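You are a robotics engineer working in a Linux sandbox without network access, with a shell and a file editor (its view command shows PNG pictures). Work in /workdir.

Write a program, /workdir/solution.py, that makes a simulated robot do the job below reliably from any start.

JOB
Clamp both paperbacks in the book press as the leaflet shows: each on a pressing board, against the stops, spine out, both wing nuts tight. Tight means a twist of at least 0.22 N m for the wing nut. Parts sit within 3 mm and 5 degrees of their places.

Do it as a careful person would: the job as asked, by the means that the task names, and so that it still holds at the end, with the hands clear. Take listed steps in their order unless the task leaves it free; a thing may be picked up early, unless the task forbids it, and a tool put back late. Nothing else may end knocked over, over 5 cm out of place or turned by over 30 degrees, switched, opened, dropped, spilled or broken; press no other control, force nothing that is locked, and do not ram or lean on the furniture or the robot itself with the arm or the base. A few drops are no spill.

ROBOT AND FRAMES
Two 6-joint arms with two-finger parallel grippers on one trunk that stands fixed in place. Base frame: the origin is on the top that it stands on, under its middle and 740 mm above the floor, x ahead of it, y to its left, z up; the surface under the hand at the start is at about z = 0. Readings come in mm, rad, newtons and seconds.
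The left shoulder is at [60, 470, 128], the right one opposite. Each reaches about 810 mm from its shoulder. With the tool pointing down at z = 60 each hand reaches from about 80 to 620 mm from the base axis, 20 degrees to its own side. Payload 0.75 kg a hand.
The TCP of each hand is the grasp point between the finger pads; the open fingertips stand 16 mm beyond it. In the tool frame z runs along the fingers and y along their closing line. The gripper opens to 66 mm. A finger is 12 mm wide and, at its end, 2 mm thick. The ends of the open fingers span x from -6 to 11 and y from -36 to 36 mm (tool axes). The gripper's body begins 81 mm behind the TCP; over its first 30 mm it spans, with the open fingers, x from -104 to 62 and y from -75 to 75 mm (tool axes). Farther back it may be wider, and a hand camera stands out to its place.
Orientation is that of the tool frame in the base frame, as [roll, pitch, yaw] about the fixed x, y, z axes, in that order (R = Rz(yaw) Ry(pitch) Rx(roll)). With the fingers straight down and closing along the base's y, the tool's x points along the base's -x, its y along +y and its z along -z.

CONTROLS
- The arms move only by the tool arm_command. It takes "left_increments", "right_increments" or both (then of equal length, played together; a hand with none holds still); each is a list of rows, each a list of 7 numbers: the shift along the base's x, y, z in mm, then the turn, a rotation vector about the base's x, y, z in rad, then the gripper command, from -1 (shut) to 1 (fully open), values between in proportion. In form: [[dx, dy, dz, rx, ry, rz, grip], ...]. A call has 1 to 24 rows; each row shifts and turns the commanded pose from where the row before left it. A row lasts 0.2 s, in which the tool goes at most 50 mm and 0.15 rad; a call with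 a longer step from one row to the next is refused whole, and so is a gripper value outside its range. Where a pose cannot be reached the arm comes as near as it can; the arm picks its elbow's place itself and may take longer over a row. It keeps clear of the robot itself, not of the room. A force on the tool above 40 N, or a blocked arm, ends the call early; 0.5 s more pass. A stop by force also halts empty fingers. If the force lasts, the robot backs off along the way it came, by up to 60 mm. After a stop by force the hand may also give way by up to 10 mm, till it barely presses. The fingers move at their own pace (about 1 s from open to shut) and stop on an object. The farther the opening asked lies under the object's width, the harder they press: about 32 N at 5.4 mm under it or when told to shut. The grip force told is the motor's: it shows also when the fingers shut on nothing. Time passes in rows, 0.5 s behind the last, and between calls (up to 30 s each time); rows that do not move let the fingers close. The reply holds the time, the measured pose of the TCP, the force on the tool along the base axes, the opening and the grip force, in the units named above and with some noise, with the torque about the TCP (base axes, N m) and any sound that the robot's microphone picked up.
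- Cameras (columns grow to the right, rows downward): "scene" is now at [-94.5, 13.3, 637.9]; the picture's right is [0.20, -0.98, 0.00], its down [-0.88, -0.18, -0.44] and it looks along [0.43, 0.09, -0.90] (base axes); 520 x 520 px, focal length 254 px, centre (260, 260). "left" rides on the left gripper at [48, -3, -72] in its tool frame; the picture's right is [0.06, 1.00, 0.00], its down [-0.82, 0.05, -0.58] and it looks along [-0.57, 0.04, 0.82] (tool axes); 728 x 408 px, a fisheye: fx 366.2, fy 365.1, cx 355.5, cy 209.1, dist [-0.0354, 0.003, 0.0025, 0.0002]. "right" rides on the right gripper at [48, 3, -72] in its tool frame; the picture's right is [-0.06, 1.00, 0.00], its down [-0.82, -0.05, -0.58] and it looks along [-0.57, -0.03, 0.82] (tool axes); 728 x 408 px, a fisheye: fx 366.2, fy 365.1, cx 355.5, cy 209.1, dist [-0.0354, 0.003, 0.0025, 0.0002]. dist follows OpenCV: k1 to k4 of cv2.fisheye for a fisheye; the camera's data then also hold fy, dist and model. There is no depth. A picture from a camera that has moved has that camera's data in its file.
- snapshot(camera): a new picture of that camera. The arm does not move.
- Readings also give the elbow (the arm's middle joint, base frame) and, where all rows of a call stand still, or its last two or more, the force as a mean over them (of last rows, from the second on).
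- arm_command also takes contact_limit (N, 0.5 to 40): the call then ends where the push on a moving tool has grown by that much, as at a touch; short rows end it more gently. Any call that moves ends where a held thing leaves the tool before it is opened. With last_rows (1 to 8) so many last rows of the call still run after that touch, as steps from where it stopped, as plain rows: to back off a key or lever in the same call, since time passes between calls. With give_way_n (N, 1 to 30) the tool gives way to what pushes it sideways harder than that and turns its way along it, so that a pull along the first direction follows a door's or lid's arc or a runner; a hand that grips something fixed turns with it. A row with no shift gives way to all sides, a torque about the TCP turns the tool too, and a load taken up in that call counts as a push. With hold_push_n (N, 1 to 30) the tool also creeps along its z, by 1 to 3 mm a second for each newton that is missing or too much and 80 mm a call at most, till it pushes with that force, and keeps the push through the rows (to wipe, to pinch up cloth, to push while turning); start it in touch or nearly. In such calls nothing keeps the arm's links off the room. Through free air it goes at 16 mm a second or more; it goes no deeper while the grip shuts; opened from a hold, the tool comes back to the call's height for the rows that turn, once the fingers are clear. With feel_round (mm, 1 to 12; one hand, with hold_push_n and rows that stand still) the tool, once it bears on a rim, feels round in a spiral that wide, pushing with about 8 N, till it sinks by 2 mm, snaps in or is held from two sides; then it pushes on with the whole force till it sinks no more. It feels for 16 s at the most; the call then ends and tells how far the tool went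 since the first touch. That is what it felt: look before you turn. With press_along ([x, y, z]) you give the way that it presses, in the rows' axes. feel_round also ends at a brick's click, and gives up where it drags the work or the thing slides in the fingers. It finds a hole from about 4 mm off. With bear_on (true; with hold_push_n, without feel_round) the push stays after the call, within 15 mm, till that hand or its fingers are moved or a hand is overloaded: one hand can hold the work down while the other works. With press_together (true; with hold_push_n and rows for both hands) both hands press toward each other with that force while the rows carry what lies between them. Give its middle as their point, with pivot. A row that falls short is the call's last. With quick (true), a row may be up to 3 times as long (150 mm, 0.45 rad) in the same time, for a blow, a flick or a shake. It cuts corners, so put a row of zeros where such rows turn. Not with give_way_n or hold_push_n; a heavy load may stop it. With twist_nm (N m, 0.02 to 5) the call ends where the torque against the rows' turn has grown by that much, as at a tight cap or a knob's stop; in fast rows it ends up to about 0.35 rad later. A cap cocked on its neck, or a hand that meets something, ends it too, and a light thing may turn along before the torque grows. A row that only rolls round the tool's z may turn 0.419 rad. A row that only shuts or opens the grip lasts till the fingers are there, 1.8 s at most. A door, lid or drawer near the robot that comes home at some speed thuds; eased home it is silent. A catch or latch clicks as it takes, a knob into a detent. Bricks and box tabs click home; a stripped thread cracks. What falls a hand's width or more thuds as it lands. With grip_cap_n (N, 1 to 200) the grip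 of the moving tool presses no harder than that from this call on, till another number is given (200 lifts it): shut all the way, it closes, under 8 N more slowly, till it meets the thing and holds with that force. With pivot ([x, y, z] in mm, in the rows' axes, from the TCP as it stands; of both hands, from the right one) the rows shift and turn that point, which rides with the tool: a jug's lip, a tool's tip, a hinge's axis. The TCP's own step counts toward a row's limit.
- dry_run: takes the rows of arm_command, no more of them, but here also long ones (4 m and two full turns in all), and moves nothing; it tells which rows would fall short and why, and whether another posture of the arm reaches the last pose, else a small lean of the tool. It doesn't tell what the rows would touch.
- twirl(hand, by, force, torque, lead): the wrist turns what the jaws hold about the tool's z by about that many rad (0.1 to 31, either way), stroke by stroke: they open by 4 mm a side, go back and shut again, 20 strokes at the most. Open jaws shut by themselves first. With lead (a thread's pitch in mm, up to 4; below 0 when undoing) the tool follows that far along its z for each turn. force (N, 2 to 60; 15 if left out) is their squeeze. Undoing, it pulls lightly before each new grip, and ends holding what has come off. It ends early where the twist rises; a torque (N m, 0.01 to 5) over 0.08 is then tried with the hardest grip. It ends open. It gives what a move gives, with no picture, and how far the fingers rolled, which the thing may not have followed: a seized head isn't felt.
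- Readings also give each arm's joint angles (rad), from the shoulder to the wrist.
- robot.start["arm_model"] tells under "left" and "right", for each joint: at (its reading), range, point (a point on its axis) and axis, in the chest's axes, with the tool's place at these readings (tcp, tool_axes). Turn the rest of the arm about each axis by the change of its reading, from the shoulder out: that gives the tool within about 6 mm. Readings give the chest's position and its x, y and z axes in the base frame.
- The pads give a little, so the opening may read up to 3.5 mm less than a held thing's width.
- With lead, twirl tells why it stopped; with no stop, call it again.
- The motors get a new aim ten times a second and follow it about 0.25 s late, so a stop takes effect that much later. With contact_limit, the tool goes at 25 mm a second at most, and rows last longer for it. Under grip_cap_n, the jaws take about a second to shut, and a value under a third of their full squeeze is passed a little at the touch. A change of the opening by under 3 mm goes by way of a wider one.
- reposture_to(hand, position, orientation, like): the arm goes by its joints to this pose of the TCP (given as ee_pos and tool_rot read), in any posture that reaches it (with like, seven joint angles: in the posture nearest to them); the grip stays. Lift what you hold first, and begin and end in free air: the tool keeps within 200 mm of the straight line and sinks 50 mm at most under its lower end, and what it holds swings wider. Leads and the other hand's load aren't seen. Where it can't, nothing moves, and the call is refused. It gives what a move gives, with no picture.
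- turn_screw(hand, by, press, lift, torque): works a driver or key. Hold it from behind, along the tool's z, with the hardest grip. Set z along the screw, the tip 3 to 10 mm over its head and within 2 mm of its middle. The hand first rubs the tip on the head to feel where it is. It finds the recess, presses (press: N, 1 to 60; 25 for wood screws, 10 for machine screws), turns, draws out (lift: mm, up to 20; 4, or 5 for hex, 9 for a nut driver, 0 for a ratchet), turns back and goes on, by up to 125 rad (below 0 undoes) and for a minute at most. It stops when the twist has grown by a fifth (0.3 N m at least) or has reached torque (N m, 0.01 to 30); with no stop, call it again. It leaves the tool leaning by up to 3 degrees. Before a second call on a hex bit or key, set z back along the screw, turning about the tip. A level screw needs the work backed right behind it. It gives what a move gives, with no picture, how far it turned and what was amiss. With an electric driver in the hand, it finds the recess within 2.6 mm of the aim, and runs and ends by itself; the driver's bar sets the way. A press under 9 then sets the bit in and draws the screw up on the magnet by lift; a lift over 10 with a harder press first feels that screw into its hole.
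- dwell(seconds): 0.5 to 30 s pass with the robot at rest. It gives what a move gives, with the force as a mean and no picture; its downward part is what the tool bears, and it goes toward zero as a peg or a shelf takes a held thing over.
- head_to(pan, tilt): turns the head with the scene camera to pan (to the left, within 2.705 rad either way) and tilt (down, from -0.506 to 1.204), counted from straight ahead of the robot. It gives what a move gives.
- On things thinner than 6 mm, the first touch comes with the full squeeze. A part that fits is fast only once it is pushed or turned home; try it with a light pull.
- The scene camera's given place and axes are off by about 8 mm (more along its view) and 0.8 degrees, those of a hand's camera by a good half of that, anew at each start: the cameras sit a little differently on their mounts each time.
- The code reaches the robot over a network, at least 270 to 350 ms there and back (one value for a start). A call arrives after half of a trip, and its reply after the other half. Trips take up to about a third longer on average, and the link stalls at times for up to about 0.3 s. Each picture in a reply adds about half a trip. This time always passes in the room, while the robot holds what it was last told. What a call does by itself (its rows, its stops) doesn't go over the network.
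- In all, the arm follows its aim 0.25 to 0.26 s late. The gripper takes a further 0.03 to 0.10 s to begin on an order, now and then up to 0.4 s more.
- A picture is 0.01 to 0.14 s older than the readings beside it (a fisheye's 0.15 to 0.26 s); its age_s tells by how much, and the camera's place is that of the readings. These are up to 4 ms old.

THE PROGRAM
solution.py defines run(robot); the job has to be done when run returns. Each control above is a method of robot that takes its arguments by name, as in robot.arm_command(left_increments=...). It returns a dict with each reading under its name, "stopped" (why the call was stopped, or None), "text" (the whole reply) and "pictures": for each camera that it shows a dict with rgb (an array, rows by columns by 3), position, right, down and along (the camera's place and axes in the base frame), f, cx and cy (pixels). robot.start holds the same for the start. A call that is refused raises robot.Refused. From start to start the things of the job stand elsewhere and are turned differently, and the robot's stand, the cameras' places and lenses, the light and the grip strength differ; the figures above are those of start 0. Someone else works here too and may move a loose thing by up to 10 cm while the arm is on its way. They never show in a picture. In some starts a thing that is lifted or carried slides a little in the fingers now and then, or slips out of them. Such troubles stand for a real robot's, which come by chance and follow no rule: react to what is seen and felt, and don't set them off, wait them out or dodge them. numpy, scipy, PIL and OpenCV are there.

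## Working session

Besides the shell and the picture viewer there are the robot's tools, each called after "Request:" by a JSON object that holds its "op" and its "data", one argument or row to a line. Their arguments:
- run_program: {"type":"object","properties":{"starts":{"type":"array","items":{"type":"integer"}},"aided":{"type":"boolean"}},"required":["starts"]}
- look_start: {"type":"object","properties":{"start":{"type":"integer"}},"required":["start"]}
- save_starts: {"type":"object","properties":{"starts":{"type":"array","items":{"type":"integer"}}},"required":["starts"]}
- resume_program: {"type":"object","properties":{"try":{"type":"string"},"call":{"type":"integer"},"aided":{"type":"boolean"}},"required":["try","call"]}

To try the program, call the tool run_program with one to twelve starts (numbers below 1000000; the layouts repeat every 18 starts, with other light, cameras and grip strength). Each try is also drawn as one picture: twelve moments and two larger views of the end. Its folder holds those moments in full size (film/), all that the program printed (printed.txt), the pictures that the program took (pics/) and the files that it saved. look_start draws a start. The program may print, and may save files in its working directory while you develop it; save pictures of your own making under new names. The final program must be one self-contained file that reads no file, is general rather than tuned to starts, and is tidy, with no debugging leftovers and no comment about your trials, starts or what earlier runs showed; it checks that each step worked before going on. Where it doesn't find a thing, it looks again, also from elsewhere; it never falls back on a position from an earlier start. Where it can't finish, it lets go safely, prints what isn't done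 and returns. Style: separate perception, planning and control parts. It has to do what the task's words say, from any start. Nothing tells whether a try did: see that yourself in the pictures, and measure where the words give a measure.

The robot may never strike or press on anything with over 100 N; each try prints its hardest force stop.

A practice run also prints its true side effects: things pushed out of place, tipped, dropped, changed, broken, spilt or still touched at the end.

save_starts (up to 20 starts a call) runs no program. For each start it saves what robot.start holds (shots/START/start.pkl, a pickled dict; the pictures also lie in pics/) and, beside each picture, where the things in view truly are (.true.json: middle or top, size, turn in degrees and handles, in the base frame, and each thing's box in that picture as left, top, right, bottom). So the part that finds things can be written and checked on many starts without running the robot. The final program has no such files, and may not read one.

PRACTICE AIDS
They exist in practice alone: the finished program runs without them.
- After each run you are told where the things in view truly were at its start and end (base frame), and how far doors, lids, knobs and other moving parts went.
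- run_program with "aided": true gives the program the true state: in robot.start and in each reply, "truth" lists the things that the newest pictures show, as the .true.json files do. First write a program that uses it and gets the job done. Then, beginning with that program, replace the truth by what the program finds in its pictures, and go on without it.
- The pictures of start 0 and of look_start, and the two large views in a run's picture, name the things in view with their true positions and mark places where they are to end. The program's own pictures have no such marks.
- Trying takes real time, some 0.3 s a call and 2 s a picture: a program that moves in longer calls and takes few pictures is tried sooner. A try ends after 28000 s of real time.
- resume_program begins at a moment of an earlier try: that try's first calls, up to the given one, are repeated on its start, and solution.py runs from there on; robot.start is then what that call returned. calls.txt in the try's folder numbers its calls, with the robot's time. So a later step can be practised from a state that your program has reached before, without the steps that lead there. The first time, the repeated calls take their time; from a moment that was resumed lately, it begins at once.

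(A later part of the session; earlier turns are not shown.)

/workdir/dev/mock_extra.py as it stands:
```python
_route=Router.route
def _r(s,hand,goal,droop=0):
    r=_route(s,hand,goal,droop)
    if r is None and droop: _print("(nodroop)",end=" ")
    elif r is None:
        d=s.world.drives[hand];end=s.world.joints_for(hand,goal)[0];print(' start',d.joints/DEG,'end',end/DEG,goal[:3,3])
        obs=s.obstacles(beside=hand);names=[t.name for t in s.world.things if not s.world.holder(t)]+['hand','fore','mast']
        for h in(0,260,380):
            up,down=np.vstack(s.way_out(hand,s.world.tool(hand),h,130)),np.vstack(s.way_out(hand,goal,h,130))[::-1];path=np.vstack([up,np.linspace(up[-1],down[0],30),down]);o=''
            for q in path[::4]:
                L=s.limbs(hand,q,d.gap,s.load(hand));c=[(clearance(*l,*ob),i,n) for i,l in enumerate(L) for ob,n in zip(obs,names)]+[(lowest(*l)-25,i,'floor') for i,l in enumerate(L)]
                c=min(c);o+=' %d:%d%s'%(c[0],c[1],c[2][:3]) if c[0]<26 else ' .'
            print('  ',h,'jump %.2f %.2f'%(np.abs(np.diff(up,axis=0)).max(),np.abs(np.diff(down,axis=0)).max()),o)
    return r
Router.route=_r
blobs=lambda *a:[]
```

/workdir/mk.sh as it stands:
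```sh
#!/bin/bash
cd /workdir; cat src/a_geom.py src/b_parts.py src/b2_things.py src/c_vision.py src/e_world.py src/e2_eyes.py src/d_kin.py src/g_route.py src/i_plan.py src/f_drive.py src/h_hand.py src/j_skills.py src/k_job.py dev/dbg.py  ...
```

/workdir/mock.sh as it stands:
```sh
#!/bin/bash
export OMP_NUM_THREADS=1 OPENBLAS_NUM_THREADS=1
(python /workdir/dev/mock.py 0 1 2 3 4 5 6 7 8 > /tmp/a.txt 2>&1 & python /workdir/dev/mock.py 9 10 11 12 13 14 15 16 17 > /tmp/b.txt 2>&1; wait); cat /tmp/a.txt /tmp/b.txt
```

```bash
cd /workdir; cat dev/mock.py | cut -c1-220 | head -80; grep -n 'blobs' dev/*.py | cut -c1-200 | head
```

```text
import sys;args=sys.argv[1:];__name__='x'
exec(open('/workdir/dev/plan_test.py').read())
VERB=args and args[0]=='-v'
def log(*a):
    if VERB: _print(*a)
    elif a[0]=='PLAN' and a[-1]: _print(a[1][:2]+':'+a[-1][0][0].upper()+str(a[-1][2]),end=' ')
    elif a[0]=='TURN' and _S.get('lt')!=(a[1],a[3]) and a[5] is None: _S['lt']=(a[1],a[3]);_print(a[2][0],a[3],end=' ')
if VERB: args=args[1:]
class Mock:
    Refused=Exception
    def __init__(s,k):
        s.start=pickle.load(open(f'/workdir/shots/{k}/start.pkl','rb'));s.r={a:b for a,b in s.start.items() if a!='pictures'};s.k=k;s.rows=0;s.calls=0
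        s.arm={h:Kinematics(s.r['arm_model'][h],s.r['chest position']) for h in HANDS}
        s.T={h:s.arm[h].tool(np.array(s.r[h+'_joint angles'])[s.arm[h].used]*s.arm[h].signs) for h in HANDS}
    def arm_command(s,**k):
        s.calls+=1
        for h in HANDS:
            rows=k.get(h+'_increments',[]);assert len(rows)<=24
            for r in rows:
                s.rows+=1;assert np.linalg.norm(r[:3])<=50 and np.linalg.norm(r[3:6])<=.419,r
                T=turn(r[3:6])@s.T[h];T[:3,3]=s.T[h][:3,3]+r[:3];s.T[h]=T
                q,sp=s.arm[h].solve(T)
                if (sp<0 or s.arm[h].room(q)<0) and not hasattr(s,'said'): s.said=1;print('  OUT OF REACH',h,sp,q,[f.name for f in traceback.extract_stack()][-9:])
                s.r[h+'_joint angles']=list(np.insert(q*s.arm[h].signs,2,0));g=33*(r[6]+1)
                if g<1:
                    j=_S['job'];w=j.world;th=w.held(h)
                    g=j.grasps[h].width if th else min([(np.dot((1,60),separation(w.pose(t)@x.pose,T)),x.width) for t in w.things for x in t.grasps])[1]
                s.r[h+'_finger_gap']=g
            if rows:
                j=_S['job'];tz=0;T=s.T[h]
                for n in j.nuts:
                    if n in j.stack and separation(j.world.pose(n),T)[0]<38 and j.nut_level(n)<121.9 and rows[0][3:6]@T[:3,2]>0: tz=.5
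                s.r[h+'_torque']=list(-tz*T[:3,2])
        return dict(s.r)
    def reposture_to(s,**k): return dict(s.r)
    def head_to(s,**k): return dict(s.r)
    def dwell(s,**k): return dict(s.r)
    def snapshot(s,camera): s.calls+=1;return dict(stopped=None,pictures=s.start['pictures'])
Drive.BAND=Drive.BAND*1e-6
class FP:
    def __init__(s,n): s.name=n;s.given_pose=np.eye(4)
Eyes.picture=lambda s,n,**k:(s.link.call('snapshot',camera=n),FP(n))[1];Eyes.see=lambda s,p,t,**k:True;Eyes.check_fingers=lambda s,h:True;Eyes.see_turn=lambda *a:None
def _f(s,p,things,floors=None,askew=1):
    j=_S['job'];E=everything(j)
    for t in things:
        if t not in s.world.values: s.world.place(t,_S['w0'].values[_S['E0'][E.index(t)]],1,1);s.doubtful[t]=p.name=='scene' and t in j.nuts
Eyes.find=_f
def find_leaflet(p,c): return _S['w0'].values[_S['E0'][1]]
def save(*a):pass
if os.path.exists('/workdir/dev/mock_extra.py'): exec(open('/workdir/dev/mock_extra.py').read())
for k in map(int,args):
    j0,bare=make(k);_S['w0']=j0.world;_S['E0']=everything(j0);Eyes.bare_table=lambda s,p,m,b=():bare;clutter_shape=lambda *a:j0.clutter.shape
    m=Mock(k);t=time.time();run(m);print('start',k,'calls',m.calls,'rows',m.rows,'%.0fs'%(time.time()-t),flush=True)
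dev/mock_extra.py:16:blobs=lambda *a:[]
```

```bash
cd /workdir; sed -i 's/blobs=lambda \*a:/blobs=lambda *a,**k:/' dev/mock_extra.py; export OMP_NUM_THREADS=1 OPENBLAS_NUM_THREADS=1; (python dev/mock.py 0 > /tmp/a.txt 2>&1 & python dev/mock.py 9 > /tmp/b.txt 2>&1; wait); cat /tmp/a.txt /tmp/b.txt | cut -c1-200 | tail; ./mk.sh
```

```text
pr:L[0] gr:R[3] gr:L[10] pr:L[0] pi:R[3] pi:L[10] pl:R[10] pl:L[3] wi:R[27] l lean 0 wi:R[2] l lean 0 Both paperbacks are clamped.
start 0 calls 597 rows 3994 17s
pr:L[2] gr:R[5] pr:L[0] pi:R[5] pl:R[7] wi:R[0] r lean 0 wi:R[8] l lean 0 Both paperbacks are clamped.
start 9 calls 526 rows 3548 14s
```

```bash
cd /workdir; ./mock.sh | cut -c1-200; ./mk.sh; tail -3 solution.py | cut -c1-100
```

```text
pr:L[0] gr:R[3] gr:L[10] pr:L[0] pi:R[3] pi:L[10] pl:R[10] pl:L[3] wi:R[27] l lean 0 wi:R[2] l lean 0 Both paperbacks are clamped.
start 0 calls 597 rows 3994 17s
pr:L[0] gr:R[4] pr:L[0] pi:R[3] pl:R[3] pl:L[8] wi:R[3] l lean 0 wi:R[3] l lean 0 Both paperbacks are clamped.
start 1 calls 522 rows 3588 16s
pr:L[0] gr:R[3] pr:L[0] pi:R[3] pl:L[7] wi:R[3] l lean 0 wi:R[0] wi:L[0] l lean 0 Both paperbacks are clamped.
start 2 calls 512 rows 3449 19s
pr:L[0] gr:R[3] gr:L[10] pr:L[0] pi:R[3] pi:L[10] pl:R[3] pl:L[8] wi:R[5] l lean 0 wi:R[27] l lean 4 Both paperbacks are clamped.
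start 3 calls 561 rows 3850 17s
pr:L[0] gr:R[4] gr:L[10] pr:L[0] pi:R[3] pi:L[10] pl:R[3] pl:L[9] wi:R[27] l lean 0 wi:R[33] l lean 0 Both paperbacks are clamped.
start 4 calls 567 rows 3865 17s
pr:L[0] gr:R[3] gr:L[10] pr:L[0] pi:R[3] pi:L[10] pl:R[0] wi:R[4] l lean 4 wi:R[27] l lean 16 Both paperbacks are clamped.
start 5 calls 558 rows 3773 17s
pr:L[0] gr:R[2] gr:L[10] pr:L[0] pi:R[2] pi:L[10] pl:R[2] wi:R[1] r lean 0 wi:R[3] l lean 0 Both paperbacks are clamped.
start 6 calls 550 rows 3807 18s
pr:L[0] gr:R[4] pr:L[0] pi:R[3] pl:R[3] pl:L[4] wi:R[6] l lean 0 wi:R[6] l lean 0 Both paperbacks are clamped.
start 7 calls 517 rows 3544 16s
pr:L[0] gr:R[4] gr:L[3] pr:L[0] pi:R[3] pi:L[10] pl:R[3] pl:L[3] wi:R[6] l lean 8 wi:R[81] l lean 0 Both paperbacks are clamped.
start 8 calls 568 rows 3779 17s
pr:L[2] gr:R[5] pr:L[0] pi:R[5] pl:R[7] wi:R[0] r lean 0 wi:R[8] l lean 0 Both paperbacks are clamped.
start 9 calls 526 rows 3548 14s
pr:L[0] gr:R[4] pr:L[0] pi:R[3] pl:R[3] pl:L[5] wi:R[3] l lean 0 wi:R[2] l lean 0 Both paperbacks are clamped.
start 10 calls 536 rows 3608 16s
pr:L[0] gr:R[4] gr:L[10] pr:L[0] pi:R[3] pi:L[10] pl:R[3] pl:L[10] wi:R[6] l lean 0 wi:R[15] l lean 4 Both paperbacks are clamped.
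start 11 calls 561 rows 3830 17s
pr:L[0] gr:R[4] gr:L[10] pr:L[0] pi:R[4] pi:L[10] pl:L[0] wi:R[3] l lean 0 wi:R[2] l lean 4 Both paperbacks are clamped.
start 12 calls 544 rows 3695 18s
pr:L[0] gr:R[3] pr:L[0] pi:R[2] pl:R[3] pl:L[9] wi:R[3] l lean 0 wi:R[14] wi:L[15] l lean 0 Both paperbacks are clamped.
start 13 calls 544 rows 3691 22s
pr:L[2] gr:R[3] gr:L[10] pr:L[0] pi:R[3] pi:L[10] pl:L[0] wi:R[27] l lean 0 wi:R[56] l lean 0 Both paperbacks are clamped.
start 14 calls 550 rows 3741 16s
pr:L[0] gr:R[4] pr:L[0] pi:R[3] pl:R[6] wi:R[5] l lean 0 wi:R[2] l lean 0 Both paperbacks are clamped.
start 15 calls 492 rows 3423 14s
pr:L[0] gr:R[8] pr:L[0] pi:R[6] pl:R[3] pl:L[3] wi:R[3] l lean 0 wi:R[1] wi:L[0] l lean 0 Both paperbacks are clamped.
start 16 calls 564 rows 3692 21s
pr:L[0] gr:R[3] pr:L[0] pi:R[3] pl:R[3] pl:L[5] wi:R[5] l lean 0 wi:R[3] l lean 20 Both paperbacks are clamped.
start 17 calls 553 rows 3899 17s
        j.leave();print('left',len(steps))
    except Exception: print(traceback.format_exc()[-700:])
_wrap(Job,'examine',after=lambda j,r,th,pt,*a:log('EXAMINE',pt,[(t.name[:5],list(map(round,j.middle_
```

Request:
{"op": "run_program", "data": {
  "starts": [102,103,104,105,106,107,108,109,110,111,112,113]
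}}

```text
start 102: the program ran to its end; ended at 1620 s after 773 calls; force stops 0; side effects: none; picture: runs/046_start102/film.png
truly, at the start (base frame, mm): press base middle [326.0, 95.0, 67.0], turned -175.0 degrees; pressing board middle [232.0, 408.0, 27.0], turned -94.0 degrees; green paperback middle [401.0, -68.0, 61.0], turned -90.0 degrees; pressing board middle [349.0, 398.0, 27.0], turned -94.0 degrees; pink paperback middle [402.0, -123.0, 61.0], turned -90.0 degrees; press platen middle [137.0, -147.0, 21.0], turned -77.0 degrees; wing nut middle [379.0, -242.0, 20.0], turned -114.0 degrees; wing nut middle [479.0, -245.0, 20.0], turned -146.0 degrees; press parts holder middle [347.0, -153.0, 15.0], turned -90.0 degrees; book press leaflet middle [608.0, 183.0, 133.0], turned -89.0 degrees; board rest middle [291.0, 403.0, 11.0], turned -94.0 degrees; chalk packet middle [680.0, -335.0, 70.0], turned -93.0 degrees; eraser packet middle [680.0, -335.0, 42.0], turned -88.0 degrees
truly, at the end (base frame, mm): press base middle [326.0, 97.0, 67.0], turned -174.0 degrees; pressing board middle [325.0, 98.0, 54.0], turned -174.0 degrees; green paperback middle [326.0, 103.0, 69.0], turned -62.0 degrees; pressing board middle [327.0, 98.0, 83.0], turned 6.0 degrees; pink paperback middle [327.0, 103.0, 96.0], turned -63.0 degrees; press platen middle [327.0, 96.0, 126.0], turned 6.0 degrees; wing nut middle [237.0, 87.0, 133.0], turned 123.0 degrees; wing nut middle [416.0, 107.0, 133.0], turned 49.0 degrees; board rest middle [291.0, 403.0, 11.0], turned -94.0 degrees
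Both paperbacks are clamped.

start 103: the program ran to its end; ended at 1642 s after 793 calls; force stops 0; side effects: none; picture: runs/046_start103/film.png
truly, at the start (base frame, mm): press base middle [262.0, 148.0, 67.0], turned 37.0 degrees; pressing board middle [302.0, 459.0, 27.0], turned -103.0 degrees; green paperback middle [410.0, -85.0, 61.0], turned -90.0 degrees; pressing board middle [417.0, 432.0, 27.0], turned -103.0 degrees; pink paperback middle [410.0, -140.0, 61.0], turned -90.0 degrees; press platen middle [267.0, -170.0, 43.0], turned -90.0 degrees; wing nut middle [369.0, -201.0, 20.0], turned -105.0 degrees; wing nut middle [519.0, -219.0, 7.0], turned 66.0 degrees; press parts holder middle [355.0, -170.0, 15.0], turned -90.0 degrees; book press leaflet middle [629.0, 164.0, 133.0], turned -89.0 degrees; board rest middle [359.0, 445.0, 11.0], turned -103.0 degrees; chalk packet middle [680.0, -335.0, 70.0], turned -93.0 degrees
truly, at the end (base frame, mm): press base middle [262.0, 148.0, 67.0], turned 37.0 degrees; pressing board middle [262.0, 148.0, 54.0], turned -143.0 degrees; green paperback middle [266.0, 144.0, 69.0], turned -156.0 degrees; pressing board middle [262.0, 148.0, 83.0], turned 37.0 degrees; pink paperback middle [265.0, 143.0, 96.0], turned -150.0 degrees; press platen middle [262.0, 149.0, 126.0], turned 37.0 degrees; wing nut middle [190.0, 94.0, 133.0], turned 101.0 degrees; wing nut middle [334.0, 203.0, 133.0], turned -59.0 degrees; board rest middle [359.0, 445.0, 11.0], turned -103.0 degrees
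Both paperbacks are clamped.

start 104: the program ran to its end; ended at 1647 s after 777 calls; force stops 0; side effects: none; picture: runs/046_start104/film.png
truly, at the start (base frame, mm): press base middle [194.0, 126.0, 67.0], turned -172.0 degrees; pressing board middle [220.0, 398.0, 27.0], turned -89.0 degrees; green paperback middle [354.0, -81.0, 61.0], turned -92.0 degrees; pressing board middle [338.0, 399.0, 27.0], turned -89.0 degrees; pink paperback middle [352.0, -136.0, 61.0], turned -92.0 degrees; press platen middle [208.0, -161.0, 43.0], turned -92.0 degrees; wing nut middle [309.0, -225.0, 20.0], turned -92.0 degrees; wing nut middle [418.0, -200.0, 20.0], turned -93.0 degrees; press parts holder middle [296.0, -164.0, 15.0], turned -92.0 degrees; book press leaflet middle [534.0, 195.0, 133.0], turned -85.0 degrees; chalk packet middle [630.0, -335.0, 70.0], turned -93.0 degrees; eraser packet middle [630.0, -335.0, 42.0], turned -88.0 degrees; board rest middle [279.0, 398.0, 11.0], turned -89.0 degrees; staple packet middle [630.0, -335.0, 14.0], turned -91.0 degrees; book pocket packet middle [610.0, -455.0, 85.0], turned -88.0 degrees
truly, at the end (base frame, mm): press base middle [194.0, 126.0, 67.0], turned -173.0 degrees; pressing board middle [193.0, 125.0, 83.0], turned 7.0 degrees; green paperback middle [194.0, 131.0, 69.0], turned -169.0 degrees; pressing board middle [193.0, 126.0, 54.0], turned 7.0 degrees; pink paperback middle [195.0, 131.0, 96.0], turned -175.0 degrees; press platen middle [193.0, 124.0, 126.0], turned 7.0 degrees; wing nut middle [105.0, 114.0, 133.0], turned 2.0 degrees; wing nut middle [283.0, 137.0, 133.0], turned 111.0 degrees; board rest middle [279.0, 398.0, 11.0], turned -89.0 degrees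; book pocket packet middle [610.0, -455.0, 85.0], turned -88.0 degrees; drawing pin packet middle [630.0, 575.0, 70.0], turned -91.0 degrees; carbon paper packet middle [610.0, -455.0, 51.0], turned -91.0 degrees
Both paperbacks are clamped.

start 105: the program ran to its end; ended at 1653 s after 765 calls; force stops 0; side effects: none; picture: runs/046_start105/film.png
truly, at the start (base frame, mm): press base middle [229.0, 105.0, 67.0], turned 28.0 degrees; pressing board middle [277.0, 432.0, 27.0], turned -76.0 degrees; green paperback middle [410.0, -85.0, 61.0], turned -90.0 degrees; pressing board middle [392.0, 461.0, 27.0], turned -76.0 degrees; pink paperback middle [410.0, -140.0, 61.0], turned -90.0 degrees; press platen middle [267.0, -170.0, 43.0], turned -90.0 degrees; wing nut middle [355.0, -204.0, 20.0], turned 68.0 degrees; wing nut middle [477.0, -198.0, 20.0], turned 35.0 degrees; press parts holder middle [355.0, -170.0, 15.0], turned -90.0 degrees; book press leaflet middle [612.0, 133.0, 133.0], turned -90.0 degrees; board rest middle [335.0, 447.0, 11.0], turned -76.0 degrees; chalk packet middle [680.0, -335.0, 70.0], turned -93.0 degrees
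truly, at the end (base frame, mm): press base middle [229.0, 105.0, 67.0], turned 27.0 degrees; pressing board middle [229.0, 106.0, 83.0], turned -153.0 degrees; green paperback middle [232.0, 100.0, 69.0], turned 125.0 degrees; pressing board middle [229.0, 105.0, 54.0], turned -153.0 degrees; pink paperback middle [233.0, 100.0, 96.0], turned 170.0 degrees; press platen middle [229.0, 106.0, 126.0], turned -153.0 degrees; wing nut middle [149.0, 64.0, 133.0], turned -39.0 degrees; wing nut middle [309.0, 146.0, 133.0], turned -54.0 degrees; board rest middle [335.0, 447.0, 11.0], turned -76.0 degrees
Both paperbacks are clamped.

start 106: the program ran to its end; ended at 330 s after 163 calls; force stops 28, the hardest at 64 N; side effects: none; picture: runs/046_start106/film.png
truly, at the start (base frame, mm): press base middle [345.0, 138.0, 67.0], turned -101.0 degrees; pressing board middle [283.0, 466.0, 27.0], turned -102.0 degrees; green paperback middle [410.0, -85.0, 61.0], turned -90.0 degrees; pressing board middle [398.0, 442.0, 27.0], turned -102.0 degrees; pink paperback middle [410.0, -140.0, 61.0], turned -90.0 degrees; press platen middle [267.0, -170.0, 43.0], turned -90.0 degrees; wing nut middle [353.0, -207.0, 20.0], turned 144.0 degrees; wing nut middle [474.0, -241.0, 20.0], turned -54.0 degrees; press parts holder middle [355.0, -170.0, 15.0], turned -90.0 degrees; book press leaflet middle [615.0, 79.0, 133.0], turned -89.0 degrees; board rest middle [341.0, 454.0, 11.0], turned -102.0 degrees; chalk packet middle [680.0, -335.0, 70.0], turned -93.0 degrees
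truly, at the end (base frame, mm): press base middle [345.0, 138.0, 67.0], turned -101.0 degrees; pressing board middle [373.0, 709.0, 5.0], turned 177.0 degrees; green paperback middle [410.0, -85.0, 61.0], turned -90.0 degrees; pressing board middle [177.0, 323.0, 9.0], turned 7.0 degrees; pink paperback middle [410.0, -140.0, 61.0], turned -90.0 degrees; press platen middle [267.0, -170.0, 43.0], turned -90.0 degrees; wing nut middle [353.0, -207.0, 20.0], turned 144.0 degrees; wing nut middle [474.0, -241.0, 20.0], turned -54.0 degrees; index card packet middle [660.0, 695.0, 51.0], turned -93.0 degrees; envelope packet middle [660.0, 695.0, 17.0], turned -88.0 degrees; price tag packet middle [660.0, 695.0, 85.0], turned -86.0 degrees; board rest middle [343.0, 442.0, 11.0], turned -108.0 degrees; paper clip packet middle [680.0, 575.0, 42.0], turned -86.0 degrees; rubber band packet middle [680.0, 575.0, 14.0], turned -93.0 degrees; drawing pin packet middle [680.0, 575.0, 70.0], turned -91.0 degrees
imit at 43 N (the readings are from after the stop); the commanded pose is now the measured one.
Trouble: the left hand was stopped in row 3 (left hand): the force on the tool passed its limit at 51 N (the readings are from after the stop); the commanded pose is now the measured one.
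Trouble: the left hand was stopped in row 3 (left hand): the force on the tool passed its limit at 44 N (the readings are from after the stop); the commanded pose is now the measured one.
Trouble: the left hand was stopped in row 3 (left hand): the force on the tool passed its limit at 49 N (the readings are from after the stop); the commanded pose is now the measured one.
Trouble: the left hand was stopped in row 3 (left hand): the force on the tool passed its limit at 57 N (the readings are from after the stop); the commanded pose is now the measured one.
Trouble: the left hand was stopped in row 3 (left hand): the force on the tool passed its limit at 51 N (the readings are from after the stop); the commanded pose is now the measured one.
Trouble: the left hand has no free way.
Trouble: the left hand has no free way.
Trouble: the left hand has no free way.
Trouble: the left hand was stopped in row 9 (left hand): the force on the tool passed its limit at 40 N (the readings are from after the stop); the commanded pose is now the measured one.
Trouble: the left hand was stopped in row 3 (left hand): the force on the tool passed its limit at 47 N (the readings are from after the stop); the commanded pose is now the measured one.
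Trouble: the left hand was stopped in row 3 (left hand): the force on the tool passed its limit at 41 N (the readings are from after the stop); the commanded pose is now the measured one.
Trouble: the left hand was stopped in row 3 (left hand): the force on the tool passed its limit at 40 N (the readings are from after the stop); the commanded pose is now the measured one.
Trouble: the left hand was stopped in row 3 (left hand): the force on the tool passed its limit at 44 N (the readings are from after the stop); the commanded pose is now the measured one.
Trouble: the left hand was stopped in row 3 (left hand): the force on the tool passed its limit at 40 N (the readings are from after the stop); the commanded pose is now the measured one.
Not done: put in the first board, put in the green paperback, put in the second board, put in the pink paperback, put on the platen, screw on the first wing nut, screw on the second wing nut, tighten the wing nuts.

start 107: the program ran to its end; ended at 2456 s after 1184 calls; force stops 0; side effects: none; picture: runs/046_start107/film.png
truly, at the start (base frame, mm): press base middle [361.0, 16.0, 67.0], turned -10.0 degrees; pressing board middle [277.0, 266.0, 27.0], turned -57.0 degrees; green paperback middle [410.0, -135.0, 61.0], turned -90.0 degrees; pressing board middle [376.0, 330.0, 27.0], turned -57.0 degrees; pink paperback middle [410.0, -190.0, 61.0], turned -90.0 degrees; press platen middle [267.0, -220.0, 43.0], turned -90.0 degrees; wing nut middle [370.0, -280.0, 20.0], turned -90.0 degrees; wing nut middle [484.0, -269.0, 20.0], turned -136.0 degrees; press parts holder middle [355.0, -220.0, 15.0], turned -90.0 degrees; book press leaflet middle [621.0, 43.0, 133.0], turned -88.0 degrees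; board rest middle [326.0, 298.0, 11.0], turned -57.0 degrees; chalk packet middle [680.0, -385.0, 70.0], turned -93.0 degrees; book pocket packet middle [660.0, -505.0, 85.0], turned -88.0 degrees; eraser packet middle [680.0, -385.0, 42.0], turned -88.0 degrees; carbon paper packet middle [660.0, -505.0, 51.0], turned -91.0 degrees; staple packet middle [680.0, -385.0, 14.0], turned -91.0 degrees
truly, at the end (base frame, mm): press base middle [373.0, 19.0, 67.0], turned -12.0 degrees; pressing board middle [372.0, 20.0, 54.0], turned -12.0 degrees; green paperback middle [372.0, 14.0, 69.0], turned 159.0 degrees; pressing board middle [374.0, 18.0, 83.0], turned -12.0 degrees; pink paperback middle [370.0, 13.0, 96.0], turned 128.0 degrees; press platen middle [372.0, 18.0, 126.0], turned 168.0 degrees; wing nut middle [285.0, 37.0, 133.0], turned 40.0 degrees; wing nut middle [461.0, 1.0, 133.0], turned 31.0 degrees; board rest middle [326.0, 298.0, 11.0], turned -57.0 degrees; press parts holder middle [355.0, -220.0, 15.0], turned -90.0 degrees
Trouble: a wing nut doesn't get tight.
Trouble: no hand can turn the wing nut.
Trouble: no hand can turn the wing nut.
Trouble: no hand can turn the wing nut.
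Trouble: no hand can turn the wing nut.
Trouble: no hand can turn the wing nut.
Trouble: no hand can turn the wing nut.
Trouble: no hand can turn the wing nut.
Not done: tighten the wing nuts.

start 108: the program ran to its end; ended at 1639 s after 762 calls; force stops 0; side effects: none; picture: runs/046_start108/film.png
truly, at the start (base frame, mm): press base middle [178.0, 136.0, 67.0], turned -178.0 degrees; pressing board middle [237.0, 388.0, 27.0], turned -94.0 degrees; green paperback middle [348.0, -121.0, 61.0], turned -93.0 degrees; pressing board middle [355.0, 379.0, 27.0], turned -94.0 degrees; pink paperback middle [345.0, -176.0, 61.0], turned -93.0 degrees; press platen middle [201.0, -199.0, 43.0], turned -93.0 degrees; wing nut middle [300.0, -273.0, 20.0], turned 11.0 degrees; wing nut middle [396.0, -305.0, 20.0], turned -133.0 degrees; press parts holder middle [289.0, -204.0, 15.0], turned -93.0 degrees; book press leaflet middle [556.0, -6.0, 133.0], turned -93.0 degrees; chalk packet middle [630.0, -385.0, 70.0], turned -93.0 degrees; eraser packet middle [630.0, -385.0, 42.0], turned -88.0 degrees; staple packet middle [630.0, -385.0, 14.0], turned -91.0 degrees; board rest middle [296.0, 384.0, 11.0], turned -94.0 degrees; book pocket packet middle [610.0, -505.0, 85.0], turned -88.0 degrees; carbon paper packet middle [610.0, -505.0, 51.0], turned -91.0 degrees
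truly, at the end (base frame, mm): press base middle [178.0, 136.0, 67.0], turned -178.0 degrees; pressing board middle [177.0, 136.0, 54.0], turned -178.0 degrees; green paperback middle [177.0, 141.0, 69.0], turned 17.0 degrees; pressing board middle [179.0, 135.0, 83.0], turned 2.0 degrees; pink paperback middle [177.0, 141.0, 96.0], turned 36.0 degrees; press platen middle [179.0, 137.0, 126.0], turned 2.0 degrees; wing nut middle [268.0, 139.0, 133.0], turned 43.0 degrees; wing nut middle [88.0, 132.0, 133.0], turned -121.0 degrees; board rest middle [296.0, 384.0, 11.0], turned -94.0 degrees; book pocket packet middle [610.0, -505.0, 85.0], turned -88.0 degrees; press parts holder middle [289.0, -204.0, 15.0], turned -93.0 degrees; drawing pin packet middle [630.0, 525.0, 70.0], turned -91.0 degrees; price tag packet middle [610.0, 645.0, 85.0], turned -86.0 degrees; carbon paper packet middle [610.0, -505.0, 51.0], turned -91.0 degrees; paper clip packet middle [630.0, 525.0, 42.0], turned -86.0 degrees; index card packet middle [610.0, 645.0, 51.0], turned -93.0 degrees
Both paperbacks are clamped.

start 109: the program ran to its end; ended at 1473 s after 702 calls; force stops 0; side effects: none; picture: runs/046_start109/film.png
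truly, at the start (base frame, mm): press base middle [214.0, 77.0, 67.0], turned -13.0 degrees; pressing board middle [273.0, 468.0, 27.0], turned -107.0 degrees; green paperback middle [410.0, -85.0, 61.0], turned -90.0 degrees; pressing board middle [386.0, 434.0, 27.0], turned -107.0 degrees; pink paperback middle [410.0, -140.0, 61.0], turned -90.0 degrees; press platen middle [267.0, -170.0, 43.0], turned -90.0 degrees; wing nut middle [372.0, -249.0, 20.0], turned 60.0 degrees; wing nut middle [459.0, -239.0, 20.0], turned -152.0 degrees; press parts holder middle [355.0, -170.0, 15.0], turned -90.0 degrees; chalk packet middle [680.0, -335.0, 70.0], turned -93.0 degrees; book press leaflet middle [622.0, 133.0, 133.0], turned -91.0 degrees; eraser packet middle [680.0, -335.0, 42.0], turned -88.0 degrees; staple packet middle [680.0, -335.0, 14.0], turned -91.0 degrees; book pocket packet middle [660.0, -455.0, 85.0], turned -88.0 degrees; carbon paper packet middle [660.0, -455.0, 51.0], turned -91.0 degrees; receipt slip packet middle [660.0, -455.0, 17.0], turned -86.0 degrees
truly, at the end (base frame, mm): press base middle [214.0, 78.0, 67.0], turned -12.0 degrees; pressing board middle [214.0, 78.0, 83.0], turned 167.0 degrees; green paperback middle [214.0, 72.0, 69.0], turned 166.0 degrees; pressing board middle [215.0, 78.0, 54.0], turned 168.0 degrees; pink paperback middle [212.0, 72.0, 96.0], turned 172.0 degrees; press platen middle [213.0, 79.0, 126.0], turned 168.0 degrees; wing nut middle [127.0, 97.0, 133.0], turned -5.0 degrees; wing nut middle [302.0, 58.0, 133.0], turned 31.0 degrees; board rest middle [329.0, 451.0, 11.0], turned -107.0 degrees
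Both paperbacks are clamped.

start 110: the program ran to its end; ended at 1505 s after 701 calls; force stops 0; side effects: none; picture: runs/046_start110/film.png
truly, at the start (base frame, mm): press base middle [314.0, 143.0, 67.0], turned 16.0 degrees; pressing board middle [314.0, 445.0, 27.0], turned -90.0 degrees; green paperback middle [408.0, -69.0, 61.0], turned -90.0 degrees; pressing board middle [432.0, 445.0, 27.0], turned -90.0 degrees; pink paperback middle [409.0, -124.0, 61.0], turned -90.0 degrees; press platen middle [176.0, -183.0, 26.0], turned 97.0 degrees; wing nut middle [393.0, -184.0, 20.0], turned 78.0 degrees; wing nut middle [488.0, -192.0, 20.0], turned -136.0 degrees; press parts holder middle [354.0, -155.0, 15.0], turned -89.0 degrees; book press leaflet middle [619.0, 100.0, 133.0], turned -91.0 degrees; board rest middle [373.0, 445.0, 11.0], turned -90.0 degrees; chalk packet middle [680.0, -335.0, 70.0], turned -93.0 degrees; eraser packet middle [680.0, -335.0, 42.0], turned -88.0 degrees
truly, at the end (base frame, mm): press base middle [314.0, 143.0, 67.0], turned 16.0 degrees; pressing board middle [315.0, 144.0, 54.0], turned 16.0 degrees; green paperback middle [315.0, 137.0, 69.0], turned -157.0 degrees; pressing board middle [315.0, 143.0, 83.0], turned 16.0 degrees; pink paperback middle [318.0, 137.0, 96.0], turned -175.0 degrees; press platen middle [315.0, 143.0, 126.0], turned -164.0 degrees; wing nut middle [400.0, 169.0, 133.0], turned -153.0 degrees; wing nut middle [228.0, 118.0, 133.0], turned 130.0 degrees; board rest middle [373.0, 445.0, 11.0], turned -90.0 degrees
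Both paperbacks are clamped.

start 111: the program ran to its end; ended at 1798 s after 817 calls; force stops 0; side effects: none; picture: runs/046_start111/film.png
truly, at the start (base frame, mm): press base middle [295.0, 63.0, 67.0], turned -177.0 degrees; pressing board middle [296.0, 401.0, 27.0], turned -102.0 degrees; green paperback middle [400.0, -92.0, 61.0], turned -93.0 degrees; pressing board middle [411.0, 377.0, 27.0], turned -102.0 degrees; pink paperback middle [397.0, -147.0, 61.0], turned -93.0 degrees; press platen middle [253.0, -170.0, 43.0], turned -93.0 degrees; wing nut middle [339.0, -272.0, 20.0], turned 91.0 degrees; wing nut middle [571.0, -229.0, 12.0], turned -12.0 degrees; press parts holder middle [341.0, -174.0, 15.0], turned -93.0 degrees; book press leaflet middle [612.0, 102.0, 133.0], turned -91.0 degrees; chalk packet middle [680.0, -335.0, 70.0], turned -93.0 degrees; book pocket packet middle [660.0, -455.0, 85.0], turned -88.0 degrees; eraser packet middle [680.0, -335.0, 42.0], turned -88.0 degrees; carbon paper packet middle [660.0, -455.0, 51.0], turned -91.0 degrees; staple packet middle [680.0, -335.0, 14.0], turned -91.0 degrees; receipt slip packet middle [660.0, -455.0, 17.0], turned -86.0 degrees
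truly, at the end (base frame, mm): press base middle [295.0, 63.0, 67.0], turned -177.0 degrees; pressing board middle [296.0, 62.0, 83.0], turned -177.0 degrees; green paperback middle [295.0, 68.0, 69.0], turned -65.0 degrees; pressing board middle [295.0, 63.0, 54.0], turned 3.0 degrees; pink paperback middle [295.0, 68.0, 96.0], turned 32.0 degrees; press platen middle [295.0, 62.0, 126.0], turned -177.0 degrees; wing nut middle [205.0, 58.0, 133.0], turned -134.0 degrees; wing nut middle [385.0, 68.0, 133.0], turned -35.0 degrees; board rest middle [354.0, 389.0, 11.0], turned -102.0 degrees; press parts holder middle [341.0, -175.0, 15.0], turned -93.0 degrees; book pocket packet middle [660.0, -455.0, 85.0], turned -88.0 degrees
Trouble: the left hand was stopped in row 9 (left hand): the held thing left the tool; the commanded pose is now the measured one.
Both paperbacks are clamped.

start 112: the program ran to its end; ended at 2411 s after 1065 calls; force stops 0; side effects: none; picture: runs/046_start112/film.png
truly, at the start (base frame, mm): press base middle [237.0, 135.0, 67.0], turned 177.0 degrees; pressing board middle [288.0, 472.0, 27.0], turned -108.0 degrees; green paperback middle [409.0, -79.0, 61.0], turned -91.0 degrees; pressing board middle [400.0, 435.0, 27.0], turned -108.0 degrees; pink paperback middle [408.0, -134.0, 61.0], turned -91.0 degrees; press platen middle [265.0, -162.0, 43.0], turned -91.0 degrees; wing nut middle [340.0, -220.0, 20.0], turned 61.0 degrees; wing nut middle [619.0, -202.0, 12.0], turned 177.0 degrees; press parts holder middle [353.0, -163.0, 15.0], turned -91.0 degrees; book press leaflet middle [615.0, 143.0, 133.0], turned -90.0 degrees; chalk packet middle [680.0, -335.0, 70.0], turned -93.0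 degrees
truly, at the end (base frame, mm): press base middle [237.0, 135.0, 67.0], turned 177.0 degrees; pressing board middle [236.0, 135.0, 83.0], turned 177.0 degrees; green paperback middle [237.0, 140.0, 69.0], turned 127.0 degrees; pressing board middle [236.0, 134.0, 54.0], turned 176.0 degrees; pink paperback middle [238.0, 140.0, 96.0], turned 164.0 degrees; press platen middle [236.0, 134.0, 126.0], turned -4.0 degrees; wing nut middle [147.0, 140.0, 133.0], turned -172.0 degrees; wing nut middle [327.0, 129.0, 133.0], turned 160.0 degrees; board rest middle [344.0, 454.0, 11.0], turned -108.0 degrees
Trouble: the right hand was stopped in row 9 (right hand): the held thing left the tool; the commanded pose is now the measured one.
Trouble: no hand can bring the pink paperback to its place.
Both paperbacks are clamped.

start 113: the program ran to its end; ended at 1860 s after 834 calls; force stops 0; side effects: none; picture: runs/046_start113/film.png
truly, at the start (base frame, mm): press base middle [365.0, 19.0, 67.0], turned -169.0 degrees; pressing board middle [268.0, 424.0, 27.0], turned -116.0 degrees; green paperback middle [410.0, -135.0, 61.0], turned -90.0 degrees; pressing board middle [373.0, 372.0, 27.0], turned -116.0 degrees; pink paperback middle [410.0, -190.0, 61.0], turned -90.0 degrees; press platen middle [267.0, -220.0, 43.0], turned -90.0 degrees; wing nut middle [370.0, -323.0, 20.0], turned 33.0 degrees; wing nut middle [547.0, -304.0, 12.0], turned -75.0 degrees; press parts holder middle [355.0, -220.0, 15.0], turned -90.0 degrees; book press leaflet middle [614.0, 57.0, 133.0], turned -90.0 degrees; chalk packet middle [680.0, -385.0, 70.0], turned -93.0 degrees; book pocket packet middle [660.0, -505.0, 85.0], turned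 -88.0 degrees; eraser packet middle [680.0, -385.0, 42.0], turned -88.0 degrees; carbon paper packet middle [660.0, -505.0, 51.0], turned -91.0 degrees; staple packet middle [680.0, -385.0, 14.0], turned -91.0 degrees; receipt slip packet middle [660.0, -505.0, 17.0], turned -86.0 degrees
truly, at the end (base frame, mm): press base middle [365.0, 20.0, 67.0], turned -169.0 degrees; pressing board middle [366.0, 19.0, 83.0], turned 11.0 degrees; green paperback middle [363.0, 25.0, 69.0], turned 8.0 degrees; pressing board middle [366.0, 19.0, 54.0], turned 11.0 degrees; pink paperback middle [365.0, 26.0, 96.0], turned 16.0 degrees; press platen middle [366.0, 21.0, 126.0], turned -169.0 degrees; wing nut middle [277.0, 3.0, 133.0], turned 69.0 degrees; wing nut middle [453.0, 37.0, 133.0], turned 17.0 degrees; board rest middle [320.0, 398.0, 11.0], turned -116.0 degrees; press parts holder middle [355.0, -220.0, 15.0], turned -90.0 degrees
Trouble: the right hand was stopped in row 8 (right hand): the held thing left the tool; the commanded pose is now the measured one.
Both paperbacks are clamped.
```

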